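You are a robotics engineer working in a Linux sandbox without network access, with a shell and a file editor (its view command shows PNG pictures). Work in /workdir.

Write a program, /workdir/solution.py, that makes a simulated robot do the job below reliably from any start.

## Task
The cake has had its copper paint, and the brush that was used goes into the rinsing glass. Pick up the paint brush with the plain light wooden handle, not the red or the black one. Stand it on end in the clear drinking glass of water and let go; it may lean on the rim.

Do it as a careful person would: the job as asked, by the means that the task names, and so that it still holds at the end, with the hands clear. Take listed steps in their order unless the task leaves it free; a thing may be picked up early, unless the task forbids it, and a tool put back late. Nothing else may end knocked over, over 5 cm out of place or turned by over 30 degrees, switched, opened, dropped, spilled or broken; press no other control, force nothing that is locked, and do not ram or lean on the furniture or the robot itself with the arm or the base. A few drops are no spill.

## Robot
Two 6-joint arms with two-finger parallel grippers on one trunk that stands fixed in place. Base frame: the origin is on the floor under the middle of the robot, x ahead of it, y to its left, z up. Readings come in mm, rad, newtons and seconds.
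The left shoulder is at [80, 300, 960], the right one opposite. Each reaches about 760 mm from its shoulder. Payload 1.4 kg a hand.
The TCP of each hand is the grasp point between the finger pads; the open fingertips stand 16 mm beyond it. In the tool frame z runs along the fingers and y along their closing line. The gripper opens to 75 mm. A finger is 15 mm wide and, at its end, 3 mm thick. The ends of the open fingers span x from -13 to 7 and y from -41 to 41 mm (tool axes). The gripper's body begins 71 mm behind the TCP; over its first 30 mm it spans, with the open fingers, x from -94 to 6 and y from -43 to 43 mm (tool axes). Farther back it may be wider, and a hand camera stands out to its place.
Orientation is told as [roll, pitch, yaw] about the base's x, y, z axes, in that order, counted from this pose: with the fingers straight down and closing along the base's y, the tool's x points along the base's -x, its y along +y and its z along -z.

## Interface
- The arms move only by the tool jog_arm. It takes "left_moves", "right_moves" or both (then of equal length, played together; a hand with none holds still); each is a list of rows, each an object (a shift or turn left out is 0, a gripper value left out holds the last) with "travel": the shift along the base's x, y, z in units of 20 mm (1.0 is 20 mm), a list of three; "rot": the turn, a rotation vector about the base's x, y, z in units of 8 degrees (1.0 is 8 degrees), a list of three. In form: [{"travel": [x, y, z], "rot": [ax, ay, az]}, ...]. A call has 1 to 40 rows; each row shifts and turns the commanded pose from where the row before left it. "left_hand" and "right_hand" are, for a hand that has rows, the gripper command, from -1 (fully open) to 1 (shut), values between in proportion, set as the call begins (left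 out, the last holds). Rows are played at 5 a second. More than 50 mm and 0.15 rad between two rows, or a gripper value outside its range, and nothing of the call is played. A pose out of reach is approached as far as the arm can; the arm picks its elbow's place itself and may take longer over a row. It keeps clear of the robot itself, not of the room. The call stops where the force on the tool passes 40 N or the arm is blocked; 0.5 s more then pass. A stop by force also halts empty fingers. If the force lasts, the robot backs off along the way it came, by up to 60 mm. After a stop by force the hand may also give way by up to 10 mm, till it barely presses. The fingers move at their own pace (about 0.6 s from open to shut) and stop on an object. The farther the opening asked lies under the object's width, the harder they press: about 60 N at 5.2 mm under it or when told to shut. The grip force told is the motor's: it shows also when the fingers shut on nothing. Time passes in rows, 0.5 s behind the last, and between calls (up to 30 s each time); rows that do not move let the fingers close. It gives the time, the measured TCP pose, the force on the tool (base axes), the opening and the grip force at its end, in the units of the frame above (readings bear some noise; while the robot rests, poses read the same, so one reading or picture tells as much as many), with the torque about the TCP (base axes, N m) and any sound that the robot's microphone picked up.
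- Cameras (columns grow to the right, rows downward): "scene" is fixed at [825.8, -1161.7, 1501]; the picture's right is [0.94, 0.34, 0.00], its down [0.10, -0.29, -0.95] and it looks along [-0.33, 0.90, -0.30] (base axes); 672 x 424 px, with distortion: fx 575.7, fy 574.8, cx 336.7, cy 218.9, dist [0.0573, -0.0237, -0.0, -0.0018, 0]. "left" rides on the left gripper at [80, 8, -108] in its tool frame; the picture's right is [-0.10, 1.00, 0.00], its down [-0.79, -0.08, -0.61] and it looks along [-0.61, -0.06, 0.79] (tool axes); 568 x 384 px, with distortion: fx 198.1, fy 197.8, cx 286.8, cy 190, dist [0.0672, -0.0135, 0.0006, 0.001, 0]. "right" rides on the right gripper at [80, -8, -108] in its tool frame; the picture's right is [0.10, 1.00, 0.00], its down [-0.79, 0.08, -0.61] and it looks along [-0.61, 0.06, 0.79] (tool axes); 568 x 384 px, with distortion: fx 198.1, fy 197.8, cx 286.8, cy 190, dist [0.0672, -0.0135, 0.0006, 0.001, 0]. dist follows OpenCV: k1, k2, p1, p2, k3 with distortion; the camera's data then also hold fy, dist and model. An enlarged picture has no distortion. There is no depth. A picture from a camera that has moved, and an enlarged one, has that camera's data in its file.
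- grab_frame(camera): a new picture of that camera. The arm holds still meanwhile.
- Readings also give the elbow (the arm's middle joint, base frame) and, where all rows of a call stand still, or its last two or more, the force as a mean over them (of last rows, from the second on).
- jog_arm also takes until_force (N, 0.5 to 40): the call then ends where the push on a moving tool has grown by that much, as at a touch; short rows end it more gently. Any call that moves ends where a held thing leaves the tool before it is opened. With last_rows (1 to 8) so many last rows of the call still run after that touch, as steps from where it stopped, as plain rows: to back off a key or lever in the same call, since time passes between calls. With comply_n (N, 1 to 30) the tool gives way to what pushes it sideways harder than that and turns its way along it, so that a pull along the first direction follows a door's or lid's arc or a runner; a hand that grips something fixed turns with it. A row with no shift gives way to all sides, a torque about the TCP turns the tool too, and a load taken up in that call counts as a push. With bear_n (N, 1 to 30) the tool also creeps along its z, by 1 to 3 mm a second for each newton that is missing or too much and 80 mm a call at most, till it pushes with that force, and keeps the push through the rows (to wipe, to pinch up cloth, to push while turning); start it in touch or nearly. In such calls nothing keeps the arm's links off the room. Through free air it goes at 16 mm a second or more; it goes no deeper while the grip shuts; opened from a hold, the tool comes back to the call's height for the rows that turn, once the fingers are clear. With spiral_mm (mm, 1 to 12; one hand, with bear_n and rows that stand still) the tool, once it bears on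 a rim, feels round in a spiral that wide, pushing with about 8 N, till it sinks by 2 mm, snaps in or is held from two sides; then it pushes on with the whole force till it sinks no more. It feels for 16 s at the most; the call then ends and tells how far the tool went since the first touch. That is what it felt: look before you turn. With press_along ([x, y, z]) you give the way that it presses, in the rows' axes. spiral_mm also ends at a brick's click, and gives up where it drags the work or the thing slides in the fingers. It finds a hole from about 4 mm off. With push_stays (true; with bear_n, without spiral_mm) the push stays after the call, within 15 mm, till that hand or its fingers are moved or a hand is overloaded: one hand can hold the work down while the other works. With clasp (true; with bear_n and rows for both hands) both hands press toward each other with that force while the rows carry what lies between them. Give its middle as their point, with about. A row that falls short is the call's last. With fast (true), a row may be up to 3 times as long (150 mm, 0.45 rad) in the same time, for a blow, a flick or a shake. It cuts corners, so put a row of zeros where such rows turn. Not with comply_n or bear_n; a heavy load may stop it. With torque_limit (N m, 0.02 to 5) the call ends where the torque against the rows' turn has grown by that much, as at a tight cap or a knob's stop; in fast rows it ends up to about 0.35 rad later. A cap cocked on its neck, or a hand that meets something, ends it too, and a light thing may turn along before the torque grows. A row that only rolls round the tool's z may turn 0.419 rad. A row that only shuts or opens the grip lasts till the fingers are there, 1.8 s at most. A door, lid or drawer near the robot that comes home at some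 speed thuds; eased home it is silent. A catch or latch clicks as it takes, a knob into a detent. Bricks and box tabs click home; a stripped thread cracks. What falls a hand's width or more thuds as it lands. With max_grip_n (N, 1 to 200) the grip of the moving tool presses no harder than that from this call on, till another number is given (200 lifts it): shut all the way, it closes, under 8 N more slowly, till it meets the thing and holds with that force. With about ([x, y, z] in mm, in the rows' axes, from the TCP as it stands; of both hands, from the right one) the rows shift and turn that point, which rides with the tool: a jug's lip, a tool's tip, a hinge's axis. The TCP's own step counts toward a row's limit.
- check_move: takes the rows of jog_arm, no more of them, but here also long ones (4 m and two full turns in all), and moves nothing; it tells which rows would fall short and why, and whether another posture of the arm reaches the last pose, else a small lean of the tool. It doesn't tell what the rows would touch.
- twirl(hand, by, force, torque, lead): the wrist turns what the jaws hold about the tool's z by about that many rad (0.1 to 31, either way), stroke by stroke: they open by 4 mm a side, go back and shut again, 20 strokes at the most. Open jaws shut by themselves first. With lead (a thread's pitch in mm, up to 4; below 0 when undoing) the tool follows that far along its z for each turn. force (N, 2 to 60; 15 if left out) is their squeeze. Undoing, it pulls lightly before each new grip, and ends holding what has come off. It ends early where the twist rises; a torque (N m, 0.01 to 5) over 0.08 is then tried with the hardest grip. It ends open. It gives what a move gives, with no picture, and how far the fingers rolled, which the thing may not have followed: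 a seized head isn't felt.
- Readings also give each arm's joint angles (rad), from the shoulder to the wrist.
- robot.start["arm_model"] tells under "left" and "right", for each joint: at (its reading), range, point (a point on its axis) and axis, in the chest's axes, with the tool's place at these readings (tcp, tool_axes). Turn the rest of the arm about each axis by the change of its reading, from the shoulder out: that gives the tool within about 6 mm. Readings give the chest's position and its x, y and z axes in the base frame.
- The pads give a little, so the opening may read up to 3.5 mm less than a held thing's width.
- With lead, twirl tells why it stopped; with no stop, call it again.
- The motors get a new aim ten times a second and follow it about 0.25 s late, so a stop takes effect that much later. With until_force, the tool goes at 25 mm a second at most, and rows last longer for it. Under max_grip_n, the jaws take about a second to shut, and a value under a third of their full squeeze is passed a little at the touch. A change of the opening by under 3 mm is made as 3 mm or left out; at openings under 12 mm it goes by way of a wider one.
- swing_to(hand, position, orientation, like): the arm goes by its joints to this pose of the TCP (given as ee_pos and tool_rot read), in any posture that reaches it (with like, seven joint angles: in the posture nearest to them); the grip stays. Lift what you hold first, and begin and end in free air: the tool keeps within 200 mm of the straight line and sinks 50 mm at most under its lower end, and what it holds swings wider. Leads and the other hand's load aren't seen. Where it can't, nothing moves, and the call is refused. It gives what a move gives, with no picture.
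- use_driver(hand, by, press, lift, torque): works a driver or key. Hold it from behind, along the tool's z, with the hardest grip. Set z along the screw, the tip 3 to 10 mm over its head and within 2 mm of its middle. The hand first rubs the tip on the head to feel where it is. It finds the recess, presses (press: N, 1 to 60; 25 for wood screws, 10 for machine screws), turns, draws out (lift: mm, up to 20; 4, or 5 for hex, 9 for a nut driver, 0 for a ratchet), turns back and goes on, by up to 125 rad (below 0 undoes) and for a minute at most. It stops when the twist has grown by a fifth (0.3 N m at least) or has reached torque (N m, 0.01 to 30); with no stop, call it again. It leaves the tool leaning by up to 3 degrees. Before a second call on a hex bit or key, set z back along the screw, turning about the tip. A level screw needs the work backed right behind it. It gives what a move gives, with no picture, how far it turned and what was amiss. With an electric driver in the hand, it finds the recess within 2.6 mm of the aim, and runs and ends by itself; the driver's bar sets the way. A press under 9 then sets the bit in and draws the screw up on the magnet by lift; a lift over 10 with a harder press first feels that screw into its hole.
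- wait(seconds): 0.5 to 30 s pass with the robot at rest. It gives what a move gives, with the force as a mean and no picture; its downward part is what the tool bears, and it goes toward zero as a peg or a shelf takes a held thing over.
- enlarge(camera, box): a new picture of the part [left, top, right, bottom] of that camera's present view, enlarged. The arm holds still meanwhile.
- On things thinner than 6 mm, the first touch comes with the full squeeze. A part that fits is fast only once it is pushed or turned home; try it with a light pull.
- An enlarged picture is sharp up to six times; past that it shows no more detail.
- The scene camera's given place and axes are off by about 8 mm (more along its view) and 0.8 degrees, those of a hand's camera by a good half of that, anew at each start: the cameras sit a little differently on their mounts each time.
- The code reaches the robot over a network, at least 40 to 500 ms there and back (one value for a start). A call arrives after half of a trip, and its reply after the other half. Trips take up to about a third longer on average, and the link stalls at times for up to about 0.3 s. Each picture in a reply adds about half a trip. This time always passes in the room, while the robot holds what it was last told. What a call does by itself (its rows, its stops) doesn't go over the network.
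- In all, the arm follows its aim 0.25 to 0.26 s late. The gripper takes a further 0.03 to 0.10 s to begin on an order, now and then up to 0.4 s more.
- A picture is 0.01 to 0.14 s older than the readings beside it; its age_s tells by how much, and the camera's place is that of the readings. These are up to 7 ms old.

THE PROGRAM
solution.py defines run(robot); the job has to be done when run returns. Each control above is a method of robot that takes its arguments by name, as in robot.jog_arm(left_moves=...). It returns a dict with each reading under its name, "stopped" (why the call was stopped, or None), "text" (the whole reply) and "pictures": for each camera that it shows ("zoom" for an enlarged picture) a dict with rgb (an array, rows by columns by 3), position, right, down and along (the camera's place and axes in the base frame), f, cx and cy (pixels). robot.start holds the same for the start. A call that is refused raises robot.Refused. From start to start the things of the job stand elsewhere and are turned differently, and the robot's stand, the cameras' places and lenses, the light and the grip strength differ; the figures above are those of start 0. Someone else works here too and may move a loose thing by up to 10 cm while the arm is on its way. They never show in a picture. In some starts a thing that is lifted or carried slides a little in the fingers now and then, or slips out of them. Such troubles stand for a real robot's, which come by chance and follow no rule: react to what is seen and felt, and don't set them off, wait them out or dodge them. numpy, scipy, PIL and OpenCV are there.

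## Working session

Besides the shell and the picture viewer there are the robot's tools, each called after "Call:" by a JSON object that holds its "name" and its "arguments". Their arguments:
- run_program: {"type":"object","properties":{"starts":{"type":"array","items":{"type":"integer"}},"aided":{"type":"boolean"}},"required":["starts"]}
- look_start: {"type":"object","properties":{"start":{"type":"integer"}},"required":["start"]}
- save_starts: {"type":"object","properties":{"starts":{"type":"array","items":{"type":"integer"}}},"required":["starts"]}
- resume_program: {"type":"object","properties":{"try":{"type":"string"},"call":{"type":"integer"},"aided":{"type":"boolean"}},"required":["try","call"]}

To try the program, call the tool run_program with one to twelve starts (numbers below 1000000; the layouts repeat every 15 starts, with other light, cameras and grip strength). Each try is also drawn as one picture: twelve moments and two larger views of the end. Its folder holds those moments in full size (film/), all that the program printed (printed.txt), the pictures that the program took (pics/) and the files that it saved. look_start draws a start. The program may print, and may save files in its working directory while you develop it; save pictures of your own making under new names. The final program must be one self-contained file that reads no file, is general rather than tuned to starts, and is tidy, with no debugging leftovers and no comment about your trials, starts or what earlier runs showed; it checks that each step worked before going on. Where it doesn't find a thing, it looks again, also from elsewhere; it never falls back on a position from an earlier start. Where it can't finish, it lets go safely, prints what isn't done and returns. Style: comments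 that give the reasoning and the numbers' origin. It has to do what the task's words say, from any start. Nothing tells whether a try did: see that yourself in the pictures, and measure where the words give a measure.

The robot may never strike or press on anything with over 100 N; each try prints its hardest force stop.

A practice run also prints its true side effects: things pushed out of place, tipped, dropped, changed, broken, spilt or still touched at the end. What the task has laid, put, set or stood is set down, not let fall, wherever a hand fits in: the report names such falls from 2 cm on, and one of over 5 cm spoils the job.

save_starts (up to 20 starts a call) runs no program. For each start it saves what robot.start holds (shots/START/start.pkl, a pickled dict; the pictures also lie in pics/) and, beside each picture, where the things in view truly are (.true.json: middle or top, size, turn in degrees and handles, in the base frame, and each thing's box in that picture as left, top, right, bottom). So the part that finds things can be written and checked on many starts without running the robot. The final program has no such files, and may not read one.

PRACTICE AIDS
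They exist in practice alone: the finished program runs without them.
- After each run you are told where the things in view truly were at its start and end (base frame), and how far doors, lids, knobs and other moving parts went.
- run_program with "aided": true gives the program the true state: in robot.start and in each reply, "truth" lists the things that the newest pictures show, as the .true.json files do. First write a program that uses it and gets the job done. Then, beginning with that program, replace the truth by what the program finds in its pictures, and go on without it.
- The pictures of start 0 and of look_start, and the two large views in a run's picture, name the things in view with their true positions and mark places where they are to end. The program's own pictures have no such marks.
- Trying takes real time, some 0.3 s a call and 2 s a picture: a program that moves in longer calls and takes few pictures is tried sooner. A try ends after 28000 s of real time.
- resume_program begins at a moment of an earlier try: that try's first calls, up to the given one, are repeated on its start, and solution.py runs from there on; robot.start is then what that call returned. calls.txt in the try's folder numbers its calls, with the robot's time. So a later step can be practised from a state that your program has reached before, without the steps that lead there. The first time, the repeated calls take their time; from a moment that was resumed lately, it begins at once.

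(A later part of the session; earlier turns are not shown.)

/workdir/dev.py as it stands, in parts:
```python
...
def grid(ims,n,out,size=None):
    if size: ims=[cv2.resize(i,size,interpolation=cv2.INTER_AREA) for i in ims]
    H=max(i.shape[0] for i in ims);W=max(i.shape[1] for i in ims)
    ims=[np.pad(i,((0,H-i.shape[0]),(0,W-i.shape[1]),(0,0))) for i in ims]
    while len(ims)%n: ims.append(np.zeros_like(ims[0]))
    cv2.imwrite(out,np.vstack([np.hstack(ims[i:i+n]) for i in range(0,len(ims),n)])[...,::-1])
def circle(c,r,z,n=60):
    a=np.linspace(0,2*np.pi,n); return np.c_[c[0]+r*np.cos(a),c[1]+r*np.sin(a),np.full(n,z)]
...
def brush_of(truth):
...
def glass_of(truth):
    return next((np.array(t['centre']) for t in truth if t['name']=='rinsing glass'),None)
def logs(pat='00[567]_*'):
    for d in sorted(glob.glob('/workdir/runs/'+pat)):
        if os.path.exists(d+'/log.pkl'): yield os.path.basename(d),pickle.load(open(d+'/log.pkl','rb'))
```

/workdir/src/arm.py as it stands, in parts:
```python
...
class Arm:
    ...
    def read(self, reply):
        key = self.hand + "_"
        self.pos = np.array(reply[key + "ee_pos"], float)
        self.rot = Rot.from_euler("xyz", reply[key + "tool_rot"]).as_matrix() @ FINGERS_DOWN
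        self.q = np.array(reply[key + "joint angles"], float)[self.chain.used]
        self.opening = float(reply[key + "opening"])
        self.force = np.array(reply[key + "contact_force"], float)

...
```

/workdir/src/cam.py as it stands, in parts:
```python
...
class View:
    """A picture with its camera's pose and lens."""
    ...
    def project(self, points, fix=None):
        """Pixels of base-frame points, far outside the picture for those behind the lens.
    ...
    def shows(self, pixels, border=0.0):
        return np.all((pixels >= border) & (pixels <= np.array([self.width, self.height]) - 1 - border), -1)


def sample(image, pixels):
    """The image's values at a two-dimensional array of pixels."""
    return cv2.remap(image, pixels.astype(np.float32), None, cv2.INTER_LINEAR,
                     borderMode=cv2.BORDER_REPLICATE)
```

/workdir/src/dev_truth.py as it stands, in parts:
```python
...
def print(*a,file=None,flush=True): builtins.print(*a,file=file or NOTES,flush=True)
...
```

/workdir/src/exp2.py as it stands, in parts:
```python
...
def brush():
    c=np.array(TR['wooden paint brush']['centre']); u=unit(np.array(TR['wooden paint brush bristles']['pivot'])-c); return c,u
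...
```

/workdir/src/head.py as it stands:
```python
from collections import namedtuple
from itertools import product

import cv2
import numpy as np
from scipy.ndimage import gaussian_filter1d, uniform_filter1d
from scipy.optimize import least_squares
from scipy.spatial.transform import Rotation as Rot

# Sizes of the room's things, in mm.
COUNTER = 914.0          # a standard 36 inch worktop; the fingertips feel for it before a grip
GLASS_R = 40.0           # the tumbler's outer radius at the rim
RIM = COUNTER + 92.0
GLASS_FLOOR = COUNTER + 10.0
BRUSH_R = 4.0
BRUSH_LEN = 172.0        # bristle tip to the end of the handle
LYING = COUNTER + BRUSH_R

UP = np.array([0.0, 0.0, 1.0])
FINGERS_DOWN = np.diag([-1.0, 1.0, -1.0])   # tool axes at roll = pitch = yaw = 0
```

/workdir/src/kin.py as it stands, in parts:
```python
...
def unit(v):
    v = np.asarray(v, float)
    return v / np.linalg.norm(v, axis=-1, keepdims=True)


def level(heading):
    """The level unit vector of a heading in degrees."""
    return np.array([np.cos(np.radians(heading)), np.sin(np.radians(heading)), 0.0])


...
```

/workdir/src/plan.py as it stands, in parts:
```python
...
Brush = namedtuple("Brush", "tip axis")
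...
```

View /workdir/pics/a.png

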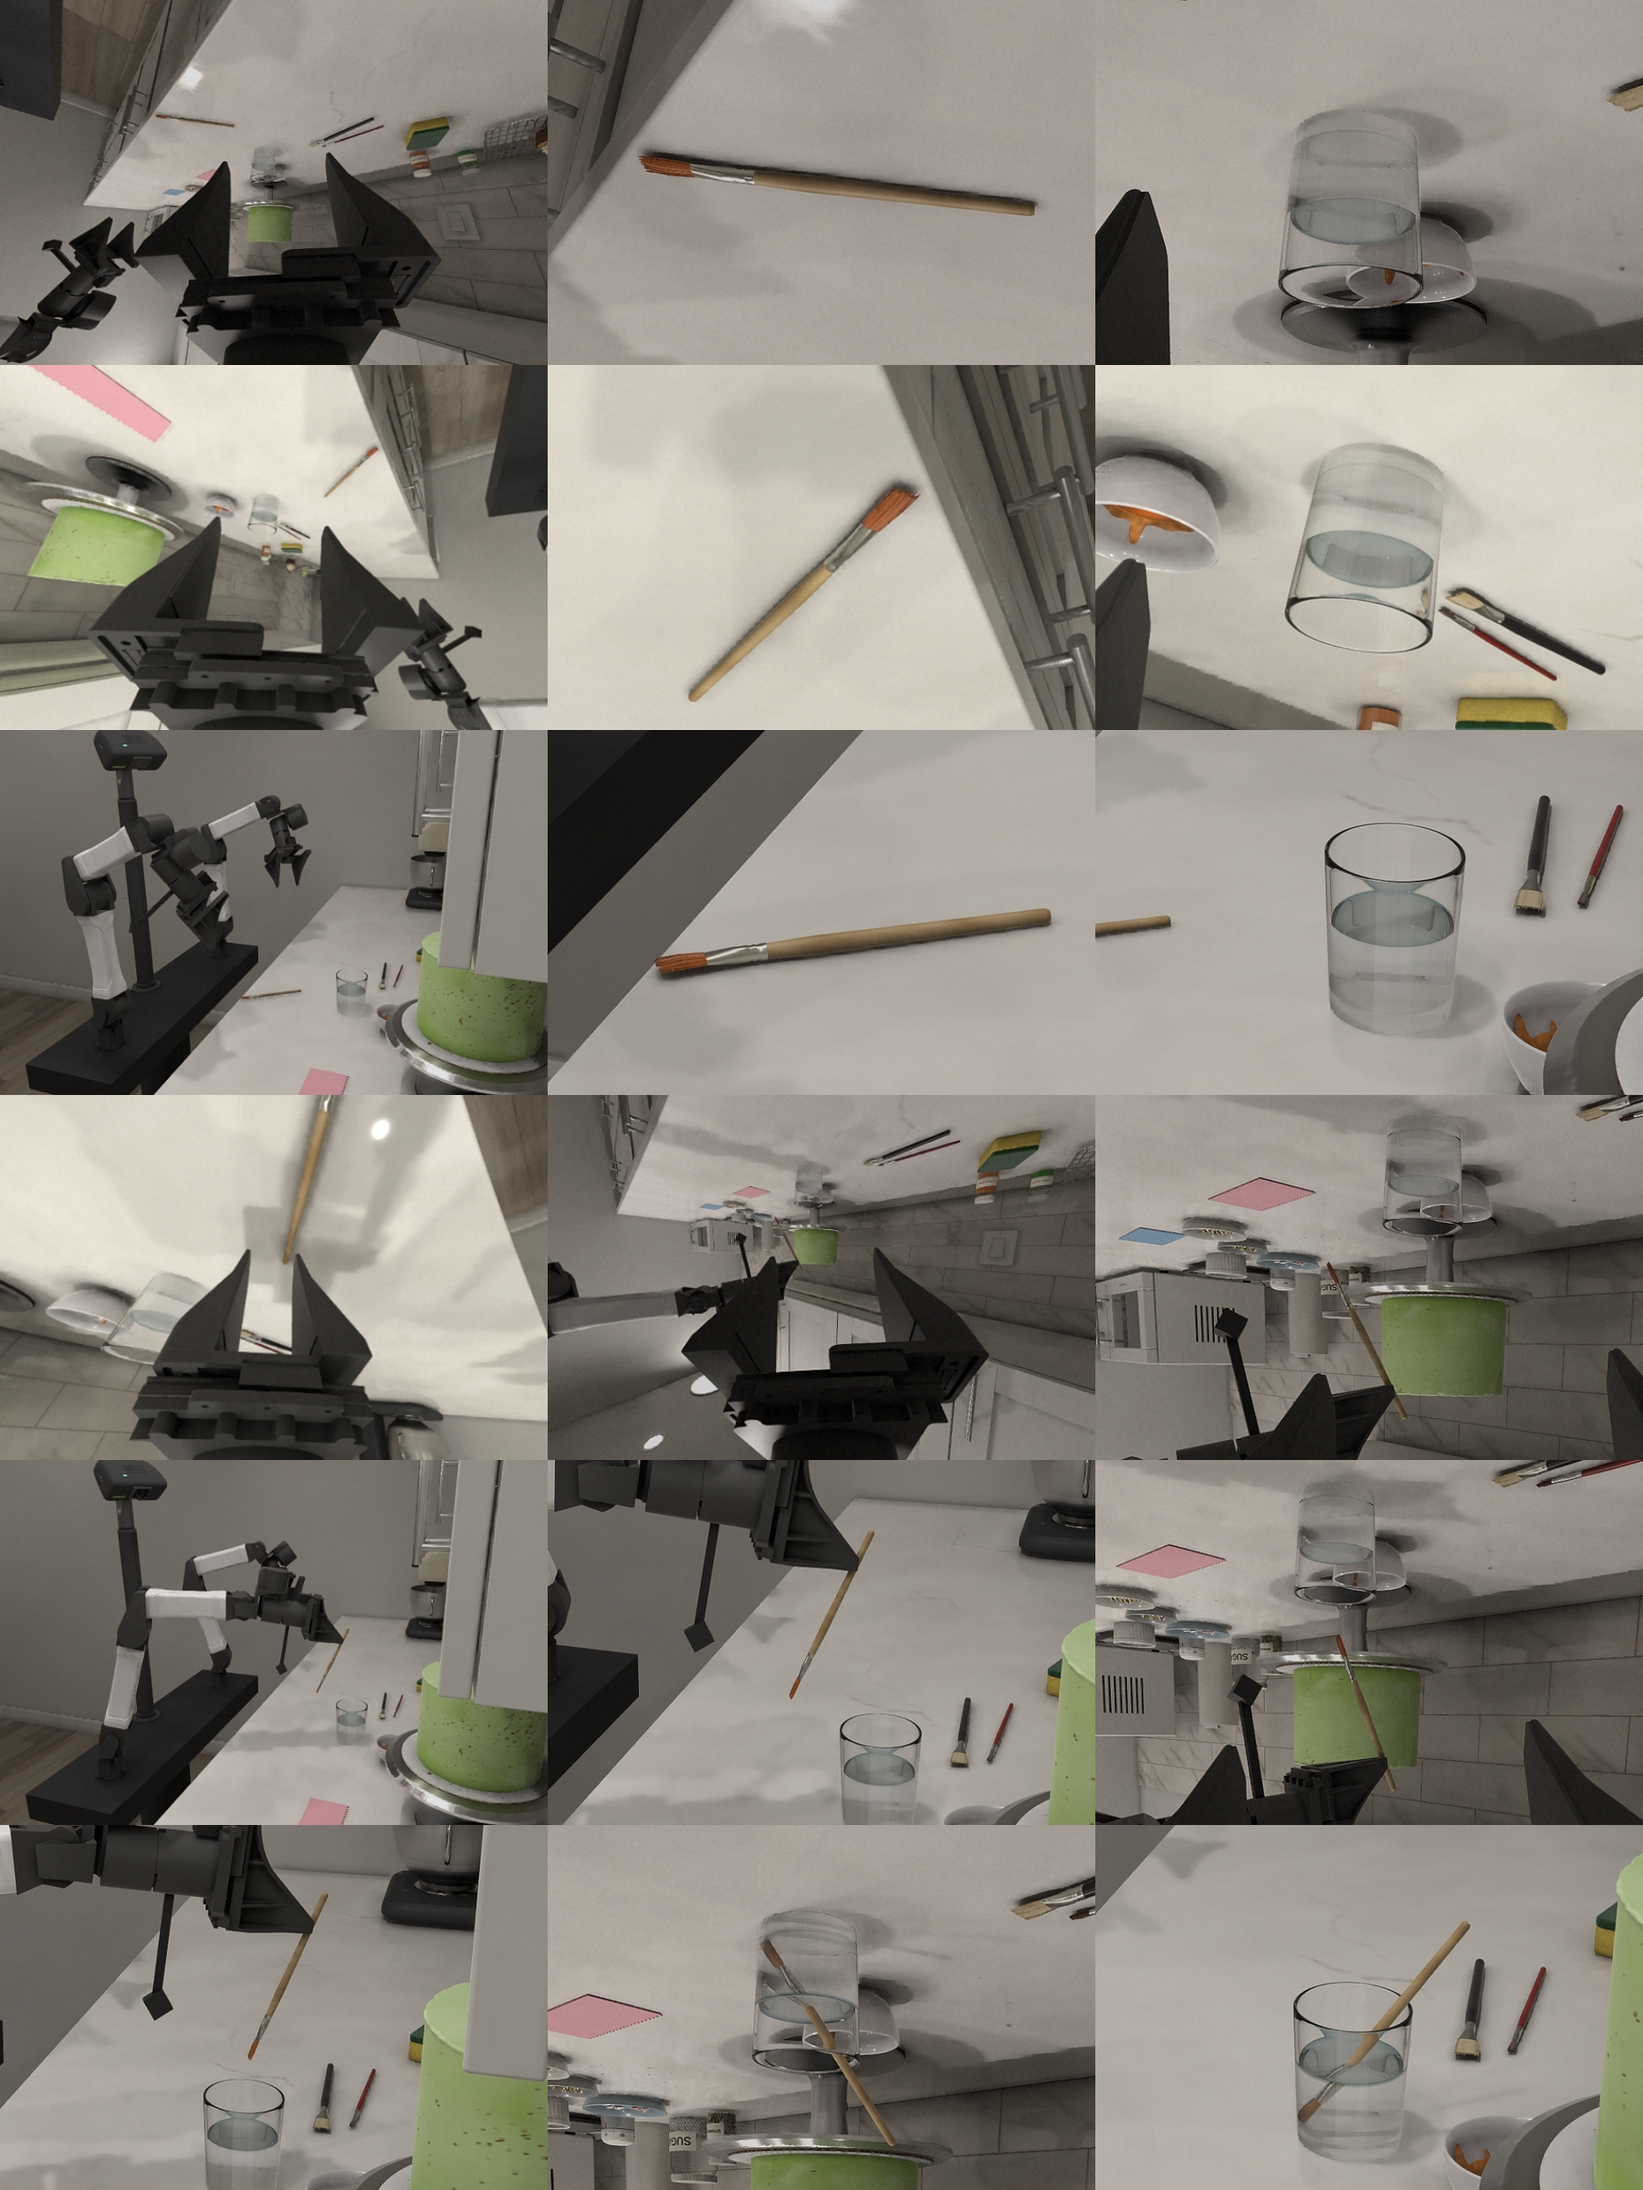

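```bash
cd /workdir; cat > src/glass.py <<'E'


# ---------------------------------------------------------------- finding the glass

WATER = COUNTER + 52.5   # the water's surface
WATER_R = 35.0


def sheet(origin, along, across, reach, width, step):
    """A grid of points round the origin: rows run along, columns across, step mm apart."""
    a, b = (np.arange(-round(half / step), round(half / step) + 1) * step for half in (reach, width))
    return origin + a[:, None, None] * along + b[None, :, None] * across


def peaks(score, radius, count):
    """Indices of the highest local maxima, at least radius cells apart."""
    score, found = score.copy(), []
    while len(found) < count and score.max() > 0:
        i, j = np.unravel_index(score.argmax(), score.shape)
        found.append((i, j))
        score[max(i - radius, 0):i + radius + 1, max(j - radius, 0):j + radius + 1] = 0
    return found


def teal(view):
    """The water's tint, about 0.1; blue and green things have several times as much."""
    tint = -view.red - view.yellow / 2
    return np.where((tint < 0.25) & (np.abs(view.yellow) < 0.2), np.clip(tint, -0.03, 0.1), -0.03)


def glass_candidates(view, centre, reach, width):
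    """Places on the counter where the picture has a teal patch of the water's size, best first."""
    step = 4.0
    points = sheet(np.r_[centre[:2], WATER], level(0), level(90), reach + 70, width + 70, step)
    pixels = view.project(points)
    tint = sample(teal(view), pixels) * view.shows(pixels)
    radius = np.linalg.norm(sheet(np.zeros(3), level(0), level(90), 68, 68, step), axis=-1)
    inside, around = radius < WATER_R - 5, (radius > WATER_R + 12) & (radius < 68)
    score = cv2.filter2D(tint, -1, inside / inside.sum() - around / around.sum())[17:-17, 17:-17]
    return [(points[17 + i, 17 + j], score[i, j]) for i, j in peaks(score, 15, 4)]
E
cat > t8.py <<'E'
exec(open('dev.py').read()); exec(open('src/glass.py').read())
for d,L in logs():
    out=[]
    for t,c,p,tr,e in L:
        if t not in('survey','standoff'): continue
        g=glass_of(tr)
        if g is None: out.append(f'{t[:2]}{c[0]} --'); continue
        v=View(p,c); C=glass_candidates(v,np.array([620,0]),300,420)
        gp=v.project(np.r_[g[:2],WATER])
        dd=[np.linalg.norm(v.project(x)-gp) for x,s in C]
        k=[i for i,x in enumerate(dd) if x<(20 if c=='scene' else 25)]
        out.append(f'{t[:2]}{c[0]} '+(f'#{k[0]} {C[k[0]][1]*100:.0f}/{max([s for i,(x,s) in enumerate(C) if i not in k]+[0])*100:.0f}' if k else 'MISS'))
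    print(d[4:],' | '.join(out))
E
python3 t8.py
```

```text
start2 sul #1 4/11 | sur #1 4/8 | sus #0 5/5 | stl #1 4/5 | sts #0 5/4
start1 sul #1 4/11 | sur #2 4/6 | sus #1 4/4 | sul #1 4/11 | sur #2 4/6 | sus #1 4/4 | stl #1 3/10 | sts #0 4/4
start10 sul #2 5/11 | sur MISS | sus #0 4/3 | sul #2 5/11 | sur #3 3/6 | sus #0 4/3 | str #2 4/7 | sts #0 4/3
start3 sul #2 3/11 | sur #1 4/5 | sus MISS | stl #1 3/4 | sts MISS
start6 sul #1 4/11 | sur #1 5/7 | sus #0 5/2 | str #1 4/6 | sts #0 5/2
start0 sul #1 4/9 | sur #2 4/7 | sus #0 4/4 | stl #2 4/8 | sts #0 4/4
start11 sul #1 4/11 | sur #1 4/5 | sus #0 4/4 | sul #1 4/11 | sur #1 4/7 | sus #0 4/4 | str #2 3/6 | sts #0 4/4
start12 sul #2 2/11 | sur #1 5/7 | sus #0 4/3 | stl #0 4/3 | sts #1 4/8
start13 sul #1 5/11 | sur #2 4/6 | sus #1 5/11 | str #2 3/6 | sts #1 5/11
start14 sul #1 3/11 | sur #1 3/6 | sus #0 4/2 | stl #1 3/11 | sts #0 4/2
start4 sul #1 4/9 | sur #2 4/7 | sus #1 5/10 | stl #2 5/8 | sts #1 5/11
start5 sul #1 4/10 | sur #2 4/7 | sus #1 4/8 | stl #1 4/5 | sts #1 4/8
start7 sul #1 4/11 | sur #3 4/7 | sus #1 4/5 | sul #1 5/11 | sur #3 3/8 | sus #1 4/5 | stl #3 4/11 | sts #1 4/5
start8 sul #1 5/11 | sur #2 5/7 | sus #0 4/2 | sul #1 5/11 | sur #1 5/5 | sus #0 5/2 | str #2 4/7 | sts #0 4/2
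start9 sul #1 5/11 | sur #2 4/8 | sus #1 4/10 | sul #2 4/11 | sur #2 4/8 | sus #1 4/10 | stl #3 4/11 | sts #1 4/10
```

```bash
cd /workdir; cat > t9.py <<'E'
exec(open('dev.py').read()); exec(open('src/glass.py').read())
ims=[]
for pat in ('006_start3','006_start10','007_start13'):
  for d,L in logs(pat):
    for t,c,p,tr,e in L[:9]:
        if t!='survey': continue
        v=View(p,c); g=glass_of(tr); gp=v.project(np.r_[g[:2],WATER]).astype(int)
        x0=np.clip(gp[0]-100,0,v.width-200); y0=np.clip(gp[1]-60,0,v.height-120)
        crop=lambda a:cv2.resize(a[y0:y0+120,x0:x0+200],None,fx=3,fy=3,interpolation=cv2.INTER_CUBIC)
        tint=-v.red-v.yellow/2
        T=np.clip(128+tint*900,0,255).astype(np.uint8)
        ims+= [crop(v.rgb),crop(np.dstack([T]*3))]
grid(ims,2,'pics/a.png',(500,300))
im=cv2.imread('pics/a.png'); h=im.shape[0]
cv2.imwrite('pics/a.png',np.hstack([im[:1500],np.vstack([im[1500:],np.zeros((300,1000,3),np.uint8)])]))
E
python3 t9.py
```

```text
(no output)
```

View /workdir/pics/a.png

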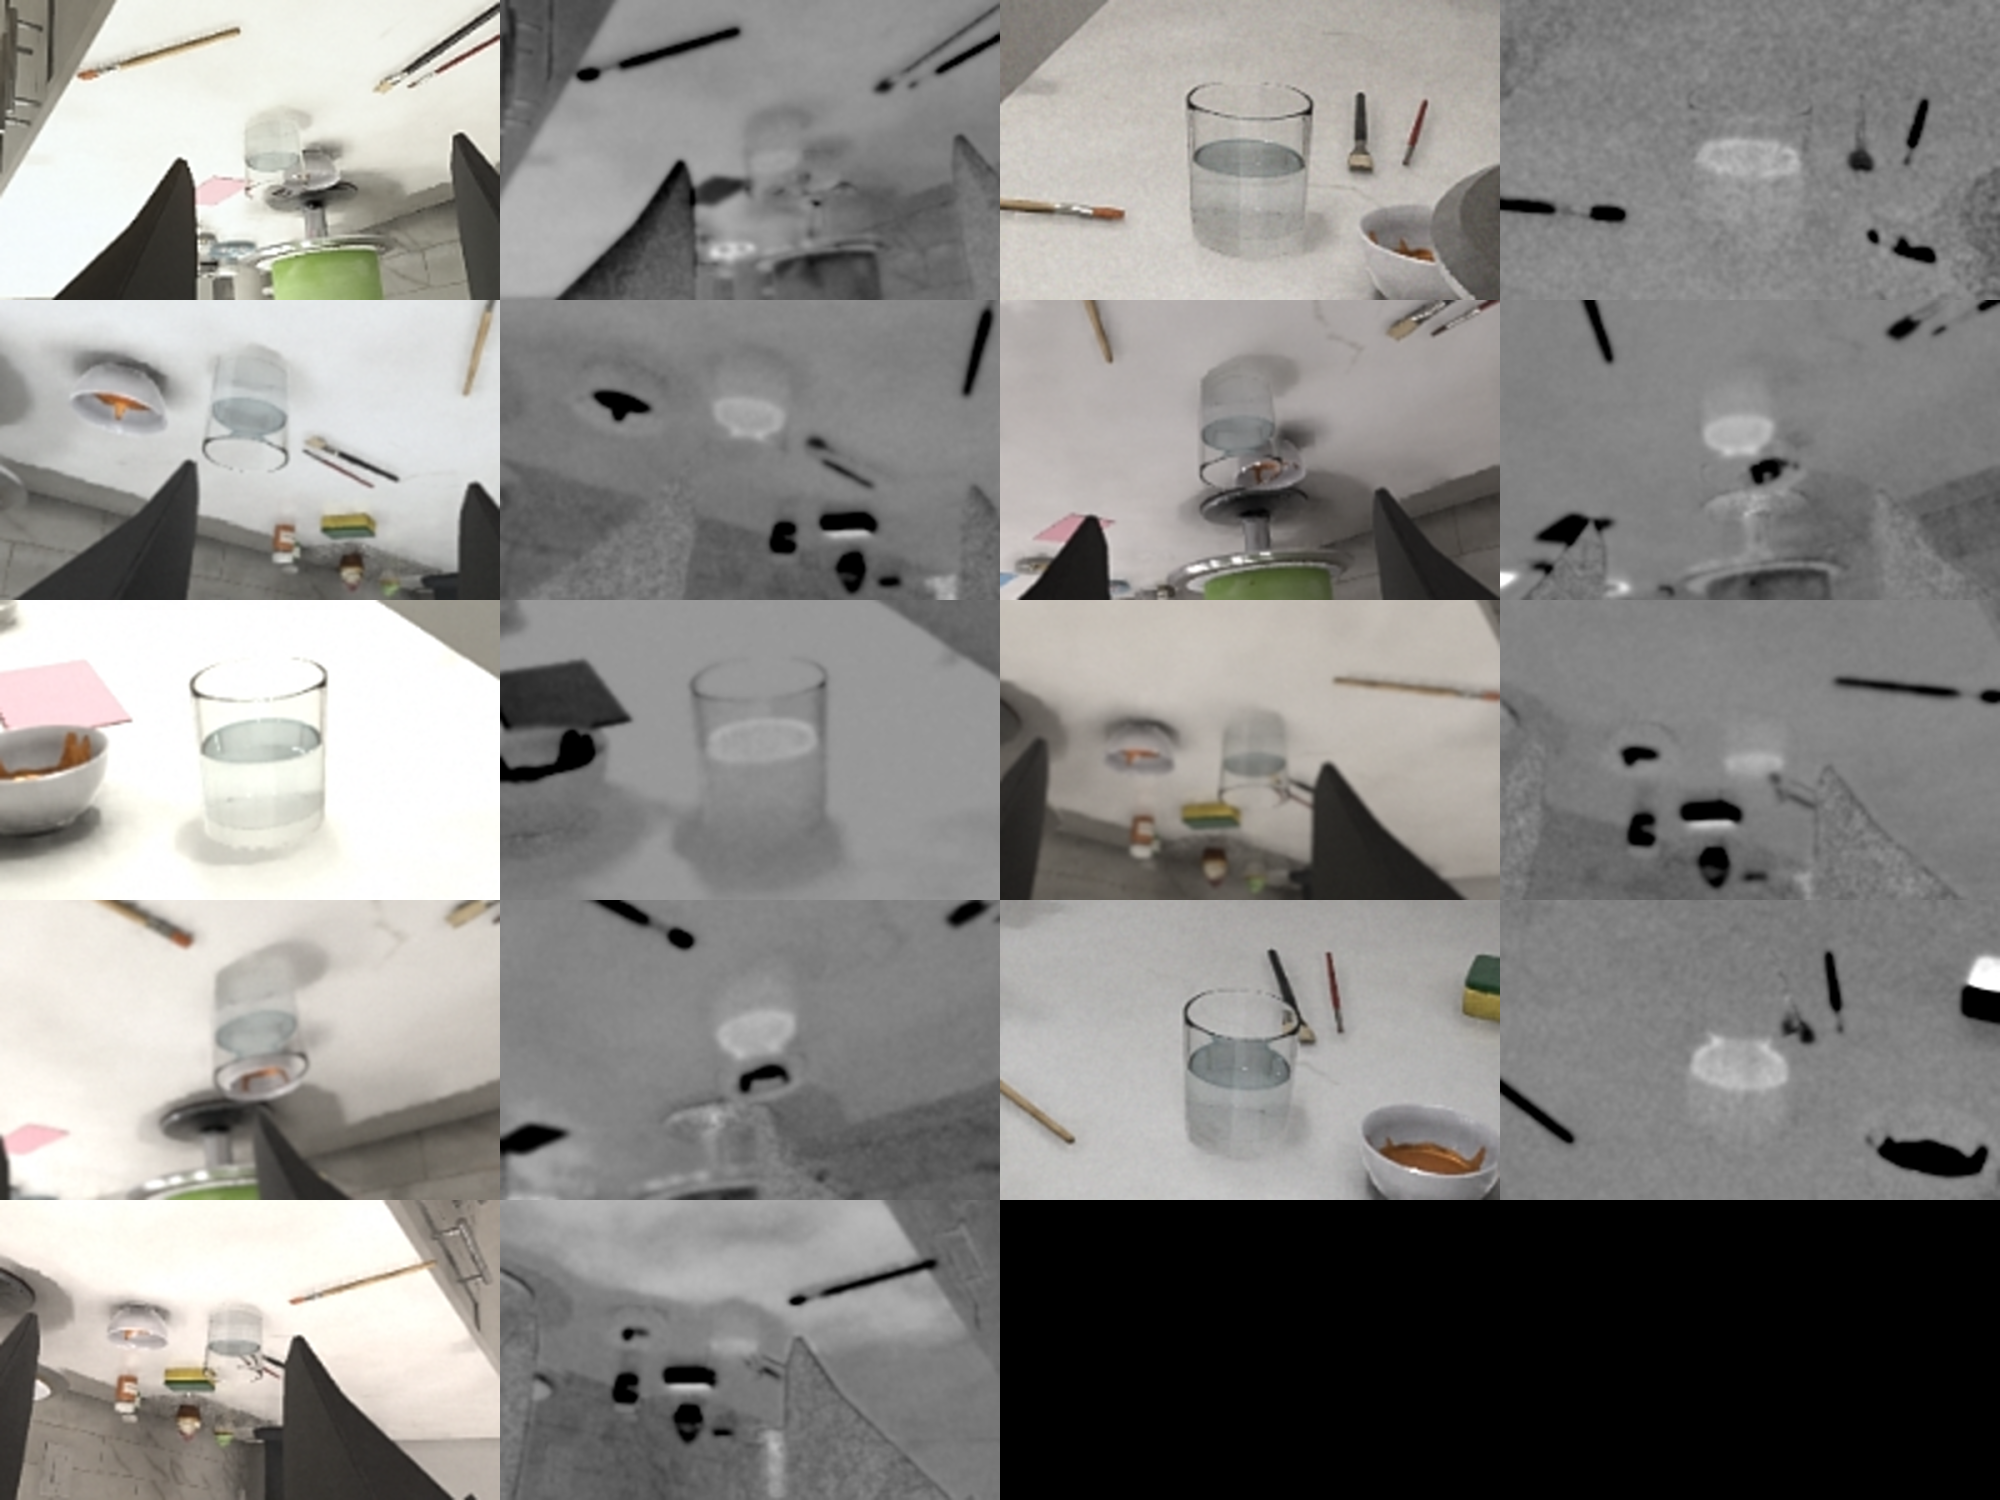

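```bash
cd /workdir; cat > src/glass.py <<'E'


# ---------------------------------------------------------------- finding the glass

WATER = COUNTER + 52.5   # the water's surface
WATER_R = 35.0
LIP_R = 39.3             # the middle of the dark line that the rim makes


def sight_angles(points):
    """Azimuth and elevation (rad) of points given relative to the camera."""
    return np.stack([np.arctan2(points[..., 1], points[..., 0]),
                     np.arctan2(points[..., 2], np.hypot(points[..., 0], points[..., 1]))], -1)


def sight_line(azimuth, elevation):
    return np.stack([np.cos(azimuth) * np.cos(elevation), np.sin(azimuth) * np.cos(elevation),
                     np.sin(elevation) + 0.0 * azimuth], -1)


def glass_probes(distance, eye_height, gap):
    """Where a glass this far off shows its outline, as angles from the middle of its rim.

    Returns the rim's elevation, then for the dark lines (rim and sides) and for the water's
    edge the points on them and the outward steps of gap mm.
    """
    def ring(radius, z, count):
        a = np.linspace(0.0, 2 * np.pi, count, endpoint=False)
        return sight_angles(np.c_[distance + radius * np.cos(a), radius * np.sin(a), np.full(count, z - eye_height)])

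    def outward(loop):
        tangent = np.roll(loop, -1, 0) - np.roll(loop, 1, 0)
        normal = unit(tangent[:, ::-1] * (1.0, -1.0))
        return normal * np.sign(np.sum(normal * (loop - loop.mean(0)), 1, keepdims=True))

    middle = sight_angles(np.array([distance, 0.0, RIM - eye_height]))
    step = gap / np.hypot(distance, RIM - eye_height)
    rim, water = ring(LIP_R, RIM, 28), ring(WATER_R, WATER, 20)
    return middle[1], rim - middle, step * outward(rim), water - middle, step * outward(water)


def match_glass(view, centre, reach, slack):
    """The best match of the glass within reach mm of centre, as (score, pixel of the rim's middle).

    In a panorama about the upright a glass looks the same at every azimuth, so one template
    serves for each distance; it may sit slack degrees too high or low, as the camera may.
    """
    offset = np.r_[centre[:2], RIM] - view.position
    middle, span = np.hypot(*offset[:2]), np.linalg.norm(offset)
    cell = max(0.9 / span, 0.5 / view.f[0])   # rad; about a millimetre, or half a pixel
    gap = max(2.5, 1.8 * span / view.f[0])    # clear of the blur of a line
    near, far = max(middle - reach, 0.4 * middle), middle + reach
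    distances = np.exp(np.arange(np.log(near), np.log(far), 0.03 * min(slack, 1.5)))
    margin = 80.0 / np.hypot(near, offset[2])
    half = np.arcsin(min(reach / middle, 0.9)) + np.radians(slack) + 60.0 / near
    azimuths = np.arctan2(offset[1], offset[0]) + np.arange(-half, half, cell)
    elevations = np.arange(np.arctan2(offset[2], near) - np.radians(slack) - margin,
                           np.arctan2(offset[2], far) + np.radians(slack) + margin, cell)
    pixels = view.project(view.position + 1000.0 * sight_line(azimuths[None, :], elevations[:, None]))
    blur = max(0.6 * cell * view.f[0], 0.01)
    light = sample(cv2.GaussianBlur(view.light, (0, 0), blur), pixels)
    tint = sample(cv2.GaussianBlur(-view.red - view.yellow / 2, (0, 0), 1.5 * blur), pixels)
    shown = view.shows(pixels)

    best = (0.0, None, None)
    for distance in distances:
        elevation, rim, off_rim, water, off_water = glass_probes(distance, view.position[2], gap)
        top, bottom = (int((elevation + side * np.radians(slack) - elevations[0]) / cell) for side in (-1, 1))
        edge = int(55.0 / distance / cell)

        def at(image, probes):
            return np.array([image[top + j:bottom + j, edge + i:image.shape[1] - edge + i]
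                             for i, j in np.round(probes / cell).astype(int)])

        line = np.minimum(at(light, rim + off_rim), at(light, rim - off_rim)) - at(light, rim)
        line = np.clip(line / 0.05, -0.5, 1.0).mean(0)
        step = np.clip((at(light, water + 0.7 * off_water) - at(light, water - 0.7 * off_water)) / 0.05, -0.5, 1.0).mean(0)
        teal = np.clip((at(tint, water - off_water) - at(tint, water + 1.5 * off_water)) / 0.03, -0.5, 1.0).mean(0)
        score = (line + step + teal + np.minimum(line, step)) / 4 * at(shown, np.zeros((1, 2)))[0]
        j, i = np.unravel_index(score.argmax(), score.shape)
        if score[j, i] > best[0]:
            best = (score[j, i], pixels[top + j, edge + i], (line[j, i], step[j, i], teal[j, i], distance))
    return best
E
cat > t8.py <<'E'
exec(open('dev.py').read()); exec(open('src/glass.py').read())
import time
for d,L in logs():
    out=[]; seen=set(); t0=time.time()
    for t,c,p,tr,e in L:
        if t not in('survey','standoff') or (t,c) in seen: continue
        seen.add((t,c))
        g=glass_of(tr)
        if g is None: out.append(f'{t[:2]}{c[0]} --'); continue
        v=View(p,c); s,px,info=match_glass(v,np.array([620,0]),400,2 if c=='scene' else 7)
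        gp=v.project(np.r_[g[:2],RIM])
        out.append(f'{t[:2]}{c[0]} {s:.2f} ({info[0]*10:.0f} {info[1]*10:.0f} {info[2]*10:.0f}) e{np.linalg.norm(px-gp):.0f} r{info[3]-np.linalg.norm((g-v.position)[:2]):.0f}')
    print(d[9:],' | '.join(out),f'{time.time()-t0:.1f}s')
E
python3 t8.py
```

```text
2 sul 0.39 (1 6 7) e225 r-174 | sur 0.84 (8 8 10) e7 r6 | sus 0.79 (6 10 9) e8 r14 | stl 0.51 (2 7 9) e43 r180 | sts 0.79 (6 10 9) e8 r14 2.4s
1 sul 0.41 (1 9 6) e184 r-171 | sur 0.71 (5 9 9) e5 r-0 | sus 0.74 (6 10 8) e8 r4 | stl 0.47 (1 8 9) e64 r190 | sts 0.72 (5 10 8) e8 r4 1.5s
10 sul 0.57 (3 6 10) e8 r15 | sur 0.45 (0 9 8) e8 r32 | sus 0.76 (5 10 10) e3 r8 | str 0.45 (1 10 6) e26 r62 | sts 0.73 (5 10 8) e3 r8 1.6s
3 sul 0.44 (1 7 9) e226 r45 | sur 0.77 (7 9 9) e14 r-14 | sus 0.71 (6 10 7) e5 r34 | stl 0.39 (1 6 8) e5 r16 | sts 0.72 (6 10 8) e5 r34 1.6s
6 sul 0.42 (1 8 7) e249 r-134 | sur 0.82 (6 10 10) e4 r-5 | sus 0.79 (6 10 10) e3 r31 | str 0.86 (7 10 10) e7 r-9 | sts 0.78 (6 10 10) e3 r31 1.7s
0 sul 0.40 (0 6 10) e104 r115 | sur 0.77 (6 10 9) e2 r3 | sus 0.75 (6 8 9) e7 r-13 | stl 0.55 (1 9 10) e100 r252 | sts 0.71 (6 8 9) e7 r-13 1.4s
11 sul 0.49 (3 5 9) e9 r10 | sur 0.73 (5 10 9) e7 r7 | sus 0.77 (7 7 9) e2 r-1 | str 0.55 (2 10 8) e4 r31 | sts 0.76 (7 8 9) e2 r-1 1.7s
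12 sul 0.42 (0 8 8) e229 r-194 | sur 0.80 (6 9 10) e8 r1 | sus 0.91 (9 10 9) e2 r2 | stl 0.55 (3 7 10) e0 r55 | sts 0.91 (8 10 10) e2 r2 1.2s
13 sul 0.54 (2 9 8) e4 r-96 | sur 0.59 (2 10 10) e5 r7 | sus 0.70 (5 9 9) e7 r3 | str 0.45 (-0 10 9) e5 r-19 | sts 0.69 (4 10 9) e7 r3 1.5s
14 sul 0.47 (3 6 6) e8 r-83 | sur 0.65 (4 10 9) e14 r6 | sus 0.88 (8 9 10) e16 r8 | stl 0.49 (2 7 9) e126 r188 | sts 0.85 (8 9 10) e17 r8 1.7s
4 sul 0.46 (1 8 9) e44 r64 | sur 0.86 (8 9 10) e1 r-0 | sus 0.79 (7 8 9) e8 r-16 | stl 0.50 (3 7 8) e34 r-3 | sts 0.78 (7 8 9) e8 r-16 1.5s
5 sul 0.48 (1 8 9) e7 r-40 | sur 0.84 (7 9 10) e3 r10 | sus 0.84 (8 9 10) e4 r-25 | stl 0.41 (-0 10 6) e13 r-19 | sts 0.82 (7 8 10) e4 r-25 1.3s
7 sul 0.55 (3 6 9) e3 r9 | sur 0.62 (3 9 10) e8 r12 | sus 0.72 (8 7 8) e18 r-9 | stl 0.56 (5 6 7) e0 r-55 | sts 0.74 (8 7 8) e18 r-9 1.6s
8 sul 0.52 (3 6 9) e1 r-9 | sur 0.70 (5 8 10) e5 r29 | sus 0.84 (7 10 10) e4 r-9 | str 0.54 (2 8 9) e2 r29 | sts 0.80 (6 10 10) e4 r-9 1.5s
9 sul 0.58 (4 6 10) e4 r3 | sur 0.64 (4 9 9) e7 r14 | sus 0.79 (7 9 9) e3 r5 | stl 0.53 (2 8 10) e86 r324 | sts 0.78 (7 8 8) e3 r5 1.7s
```

```bash
cd /workdir; cat > src/brush.py <<'E'


# ---------------------------------------------------------------- finding the brush

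BRISTLE_END, COLLAR = 22.0, 52.0   # from the tip: copper bristles, a bare ferrule, then wood

# A point of the brush in a picture: mm from the tip, pixel, and whether a landmark pins it lengthwise.
Mark = namedtuple("Mark", "station pixel pinned")


def sheet(origin, along, across, reach, width, step=1.0):
    """A grid of points round the origin: rows run along, columns across, step mm apart."""
    a, b = (np.arange(-round(half / step), round(half / step) + 1) * step for half in (reach, width))
    return origin + a[:, None, None] * along + b[None, :, None] * across


def warmth(view):
    """About 0.35 on light wood and copper; near 0 on red, black, green, steel and the counter."""
    return np.maximum(np.minimum(1.5 * view.red, view.yellow), 0.0)


def lying_guesses(view, centre, reach, count=2):
    """The longest thin wood-coloured streaks on the counter, as brushes of unknown way round."""
    warm = warmth(view)
    size = 2 * int(np.clip(9.0 * view.scale(centre), 4, 20)) + 1
    thin = cv2.morphologyEx(warm, cv2.MORPH_TOPHAT, np.ones((size, size), np.uint8))
    thin = np.maximum(thin - (warm - thin), 0.0)   # nor the grain of a wooden floor
    step = 3.0
    points = sheet(np.r_[centre[:2], LYING], level(0), level(90), reach, reach, step)
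    pixels = view.project(points)
    streak = (sample(thin / (thin + 0.08), pixels) * view.shows(pixels)).astype(np.float32)
    headings = np.arange(0, 180, 4)
    scores = []
    for heading in headings:
        kernel = np.zeros((41, 41), np.float32)
        end = np.round(level(heading)[1::-1] * 55.0 / step * 16).astype(int)
        cv2.line(kernel, tuple(320 - end), tuple(320 + end), 1.0, 1, cv2.LINE_8, 4)
        scores.append(cv2.filter2D(streak, -1, kernel / kernel.sum(), borderType=cv2.BORDER_CONSTANT))
    score, guesses = np.max(scores, 0), []
    while len(guesses) < count and score.max() > 0.2:
        i, j = np.unravel_index(score.argmax(), score.shape)
        axis = level(headings[np.argmax([layer[i, j] for layer in scores])])
        guesses.append((Brush(points[i, j] - BRUSH_LEN / 2 * axis, axis), score[i, j]))
        score[np.linalg.norm(points - points[i, j], axis=-1) < 90.0] = 0.0
    return guesses


def ridge(strip):
    """How far a band as wide as the handle stands above both its sides; strips run down the rows."""
    band = uniform_filter1d(strip, 5, axis=1)
    return band - np.maximum(np.roll(band, 9, 1), np.roll(band, -9, 1))


def trace_brush(view, guess, shift, swing, either_way=False):
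    """Marks of the brush within shift mm and swing degrees of the guess, or None.

    The picture is laid on the plane through the guess that best faces the camera. There the
    brush is the strongest warm line, and its bands tell where along that line it lies.
    """
    middle = guess.tip + BRUSH_LEN / 2 * guess.axis
    across = unit(np.cross(guess.axis, middle - view.position))
    reach = int(0.7 * BRUSH_LEN + shift)
    blur = max(0.6 * view.scale(middle), 0.01)
    warm = cv2.GaussianBlur(warmth(view), (0, 0), blur)

    best = (0.0, None)
    for angle in np.radians(np.arange(-swing, swing + 0.1, 1.0)):
        c, s = np.cos(angle), np.sin(angle)
        pixels = view.project(sheet(middle, c * guess.axis + s * across, c * across - s * guess.axis, reach, shift + 12))
        line = np.maximum(ridge(sample(warm, pixels)), 0.0) * view.shows(pixels)
        score = uniform_filter1d(line / (line + 0.25), int(BRUSH_LEN), axis=0, mode="constant").max(0)[12:-12]
        if score.max() > best[0]:
            best = (score.max(), pixels[:, score.argmax():score.argmax() + 25])
    if best[1] is None:
        return None
    strip = best[1]
    wood, red = (ridge(sample(image, strip))[:, 12] for image in (warm, np.maximum(view.red, 0.0)))
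    # The black fingers hide what is behind them; they have under a third of the counter's light.
    light = sample(view.light, strip)[:, 12]
    seen = view.shows(strip[:, 12], 2.0) & ((light > np.percentile(view.light, 75) - 1.1) | (wood > 0.1))
    tone = np.sort(wood * seen)[-35]
    if tone < 0.07:
        return None
    wood = np.clip(wood / tone, 0.0, 1.0)
    copper = np.clip(red / np.median(red[wood > 0.7]) - 1.3, -0.3, 0.7)   # twice as red as the wood

    # Every place, length and way round; a band counts by how much it looks as it should.
    sums = np.c_[np.zeros(3), np.cumsum([(wood - 0.45) * seen, copper * seen, seen], 1)]
    start, scale = np.meshgrid(np.arange(-60.0, len(wood) + 60.0), np.exp(np.arange(-0.6, 0.5, 0.015)))
    if either_way:
        start, scale = np.vstack([start, start]), np.vstack([scale, -scale])

    def band(which, first, last):
        ends = (np.interp(start + scale * station, np.arange(len(wood) + 1), sums[which]) for station in (first, last))
        return np.abs(scale) / scale * np.subtract(*ends) * -1

    fit = (band(0, 0, BRISTLE_END) + band(1, 0, BRISTLE_END) + band(0, COLLAR, BRUSH_LEN)
           - 15.0 * np.log(np.abs(scale)) ** 2)
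    k = np.unravel_index(fit.argmax(), fit.shape)
    size = abs(scale[k])
    handle, bristles = band(2, COLLAR, BRUSH_LEN)[k], band(2, 0, BRISTLE_END)[k]
    info = dict(tone=tone, scale=scale[k], handle=handle / size, wood=band(0, COLLAR, BRUSH_LEN)[k] / max(handle, 1),
                bristles=bristles / size, copper=band(1, 0, BRISTLE_END)[k] / max(bristles, 1),
                ferrule=band(0, BRISTLE_END, COLLAR)[k] / (30 * size), prof=(wood, copper, seen, start[k], scale[k], strip))
    rows = np.arange(len(wood)) + 0.5
    marks = []
    for station in (0.0, COLLAR, BRUSH_LEN):
        row = start[k] + scale[k] * station
        pinned = band(2, station - 5, station + 5)[k] > 9.0 * size
        row_in = np.clip(row, rows[0], rows[-1])
        marks.append(Mark((row_in - start[k]) / scale[k], np.array([np.interp(row_in, rows, strip[:, 12, i]) for i in (0, 1)]), pinned))
    return marks, info
E
cat > t10.py <<'E'
exec(open('dev.py').read()); exec(open('src/glass.py').read()); exec(open('src/brush.py').read())
import time
ims=[]
for d,L in logs():
    out=[]; seen=set(); t0=time.time()
    for n,(t,c,p,tr,e) in enumerate(L):
        if t not in('survey',) or (t,c) in seen: continue
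        seen.add((t,c))
        b=brush_of(tr)
        v=View(p,c); G=lying_guesses(v,np.array([520,0,LYING]),420,3)
        mid=v.project(b.tip+100*b.axis)
        dd=[np.linalg.norm(v.project(g.tip+86*g.axis)-mid) for g,s in G]
        k=[i for i,x in enumerate(dd) if x<30]
        s=f'{c[0]} '+(f'#{k[0]} {G[k[0]][1]*100:.0f}/{max([s for i,(x,s) in enumerate(G) if i not in k]+[0])*100:.0f}' if k else 'MISS')
        if k and L[n+1][0]=='survey_b_z':
            z=View(L[n+1][2],c); r=trace_brush(z,G[k[0]][0],45,15,True)
            if r:
                m,i=r; s+=f" t{i['tone']:.2f} s{abs(i['scale']):.2f} h{i['handle']:.0f} w{i['wood']:.2f} c{i['copper']:.2f} f{i['ferrule']:.2f}"
                im=z.rgb.copy()
                for x,col in zip(m,((255,0,0),(0,255,0),(0,0,255))): cv2.circle(im,tuple(np.round(x.pixel).astype(int)),7,col,2 if x.pinned else 1)
                ims.append(im)
        out.append(s)
    print(d[9:],' | '.join(out),f'{time.time()-t0:.1f}s')
grid(ims,7,'pics/a.png',(285,190))
E
python3 t10.py
```

```text
2 l #1 55/58 t0.21 s1.13 h120 w0.41 c0.70 f-0.31 | r #0 67/60 t0.22 s0.94 h120 w0.45 c0.63 f-0.23 | s #0 69/41 t0.20 s0.99 h120 w0.47 c0.70 f-0.25 1.3s
1 l #1 51/57 t0.19 s1.03 h120 w0.45 c0.70 f-0.33 | r #0 66/56 t0.21 s1.00 h120 w0.46 c0.56 f-0.20 | s #0 68/36 t0.21 s1.09 h120 w0.46 c0.69 f-0.24 1.3s
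10 l #0 65/50 t0.22 s0.94 h120 w0.46 c0.54 f-0.19 | r #0 59/53 t0.22 s0.97 h120 w0.47 c0.57 f-0.19 | s #0 68/50 t0.21 s0.99 h120 w0.47 c0.63 f-0.26 1.2s
3 l #0 65/51 t0.22 s1.11 h120 w0.47 c0.61 f-0.24 | r #0 59/50 t0.22 s0.86 h120 w0.43 c0.70 f-0.26 | s #0 67/53 t0.20 s1.08 h120 w0.48 c0.43 f-0.10 1.2s
6 l #1 46/51 t0.21 s0.93 h120 w0.46 c0.69 f-0.30 | r #0 68/56 t0.23 s0.96 h120 w0.46 c0.50 f-0.13 | s #0 65/53 t0.20 s1.02 h120 w0.44 c0.70 f-0.29 1.2s
0 l #0 66/54 t0.22 s0.99 h120 w0.48 c0.55 f-0.19 | r #0 64/58 t0.23 s1.03 h120 w0.44 c0.69 f-0.26 | s #0 65/42 t0.22 s1.00 h120 w0.46 c0.63 f-0.25 1.2s
11 l #0 65/52 t0.22 s0.96 h120 w0.48 c0.50 f-0.12 | r #1 49/53 t0.21 s0.99 h120 w0.47 c0.62 f-0.27 | s #0 72/53 t0.22 s0.99 h120 w0.47 c0.62 f-0.22 1.2s
12 l #0 60/58 t0.21 s0.97 h120 w0.46 c0.70 f-0.26 | r MISS | s #0 68/51 t0.22 s1.02 h120 w0.48 c0.54 f-0.21 1.1s
13 l #0 65/44 t0.22 s0.94 h120 w0.45 c0.69 f-0.30 | r #1 56/58 t0.23 s1.02 h120 w0.46 c0.54 f-0.19 | s #0 68/52 t0.23 s1.03 h120 w0.46 c0.49 f-0.16 1.2s
14 l #0 59/56 t0.21 s1.11 h120 w0.44 c0.69 f-0.29 | r #0 65/61 t0.23 s1.02 h120 w0.43 c0.58 f-0.20 | s #0 67/40 t0.21 s1.03 h120 w0.47 c0.69 f-0.27 1.2s
4 l #0 57/43 t0.21 s0.90 h119 w0.49 c0.60 f-0.25 | r #0 62/59 t0.23 s0.94 h120 w0.44 c0.69 f-0.25 | s #0 67/42 t0.23 s0.99 h120 w0.45 c0.69 f-0.22 1.3s
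5 l #0 56/43 t0.20 s0.99 h120 w0.47 c0.64 f-0.26 | r #0 62/58 t0.22 s1.02 h120 w0.45 c0.68 f-0.27 | s #0 61/35 t0.22 s1.00 h120 w0.46 c0.64 f-0.26 1.2s
7 l #0 62/58 t0.21 s1.00 h120 w0.48 c0.52 f-0.23 | r #0 61/36 t0.22 s1.06 h120 w0.48 c0.64 f-0.26 | s #0 65/53 t0.21 s0.86 h120 w0.44 c0.65 f-0.30 1.3s
8 l #0 68/60 t0.22 s0.97 h120 w0.47 c0.55 f-0.25 | r #1 55/56 t0.23 s1.08 h120 w0.44 c0.70 f-0.27 | s #0 67/35 t0.22 s0.99 h120 w0.46 c0.67 f-0.20 1.3s
9 l #0 58/51 t0.21 s0.94 h120 w0.49 c0.57 f-0.24 | r #0 65/57 t0.23 s0.94 h120 w0.44 c0.70 f-0.28 | s #0 69/43 t0.21 s1.00 h120 w0.47 c0.61 f-0.25 1.2s
```

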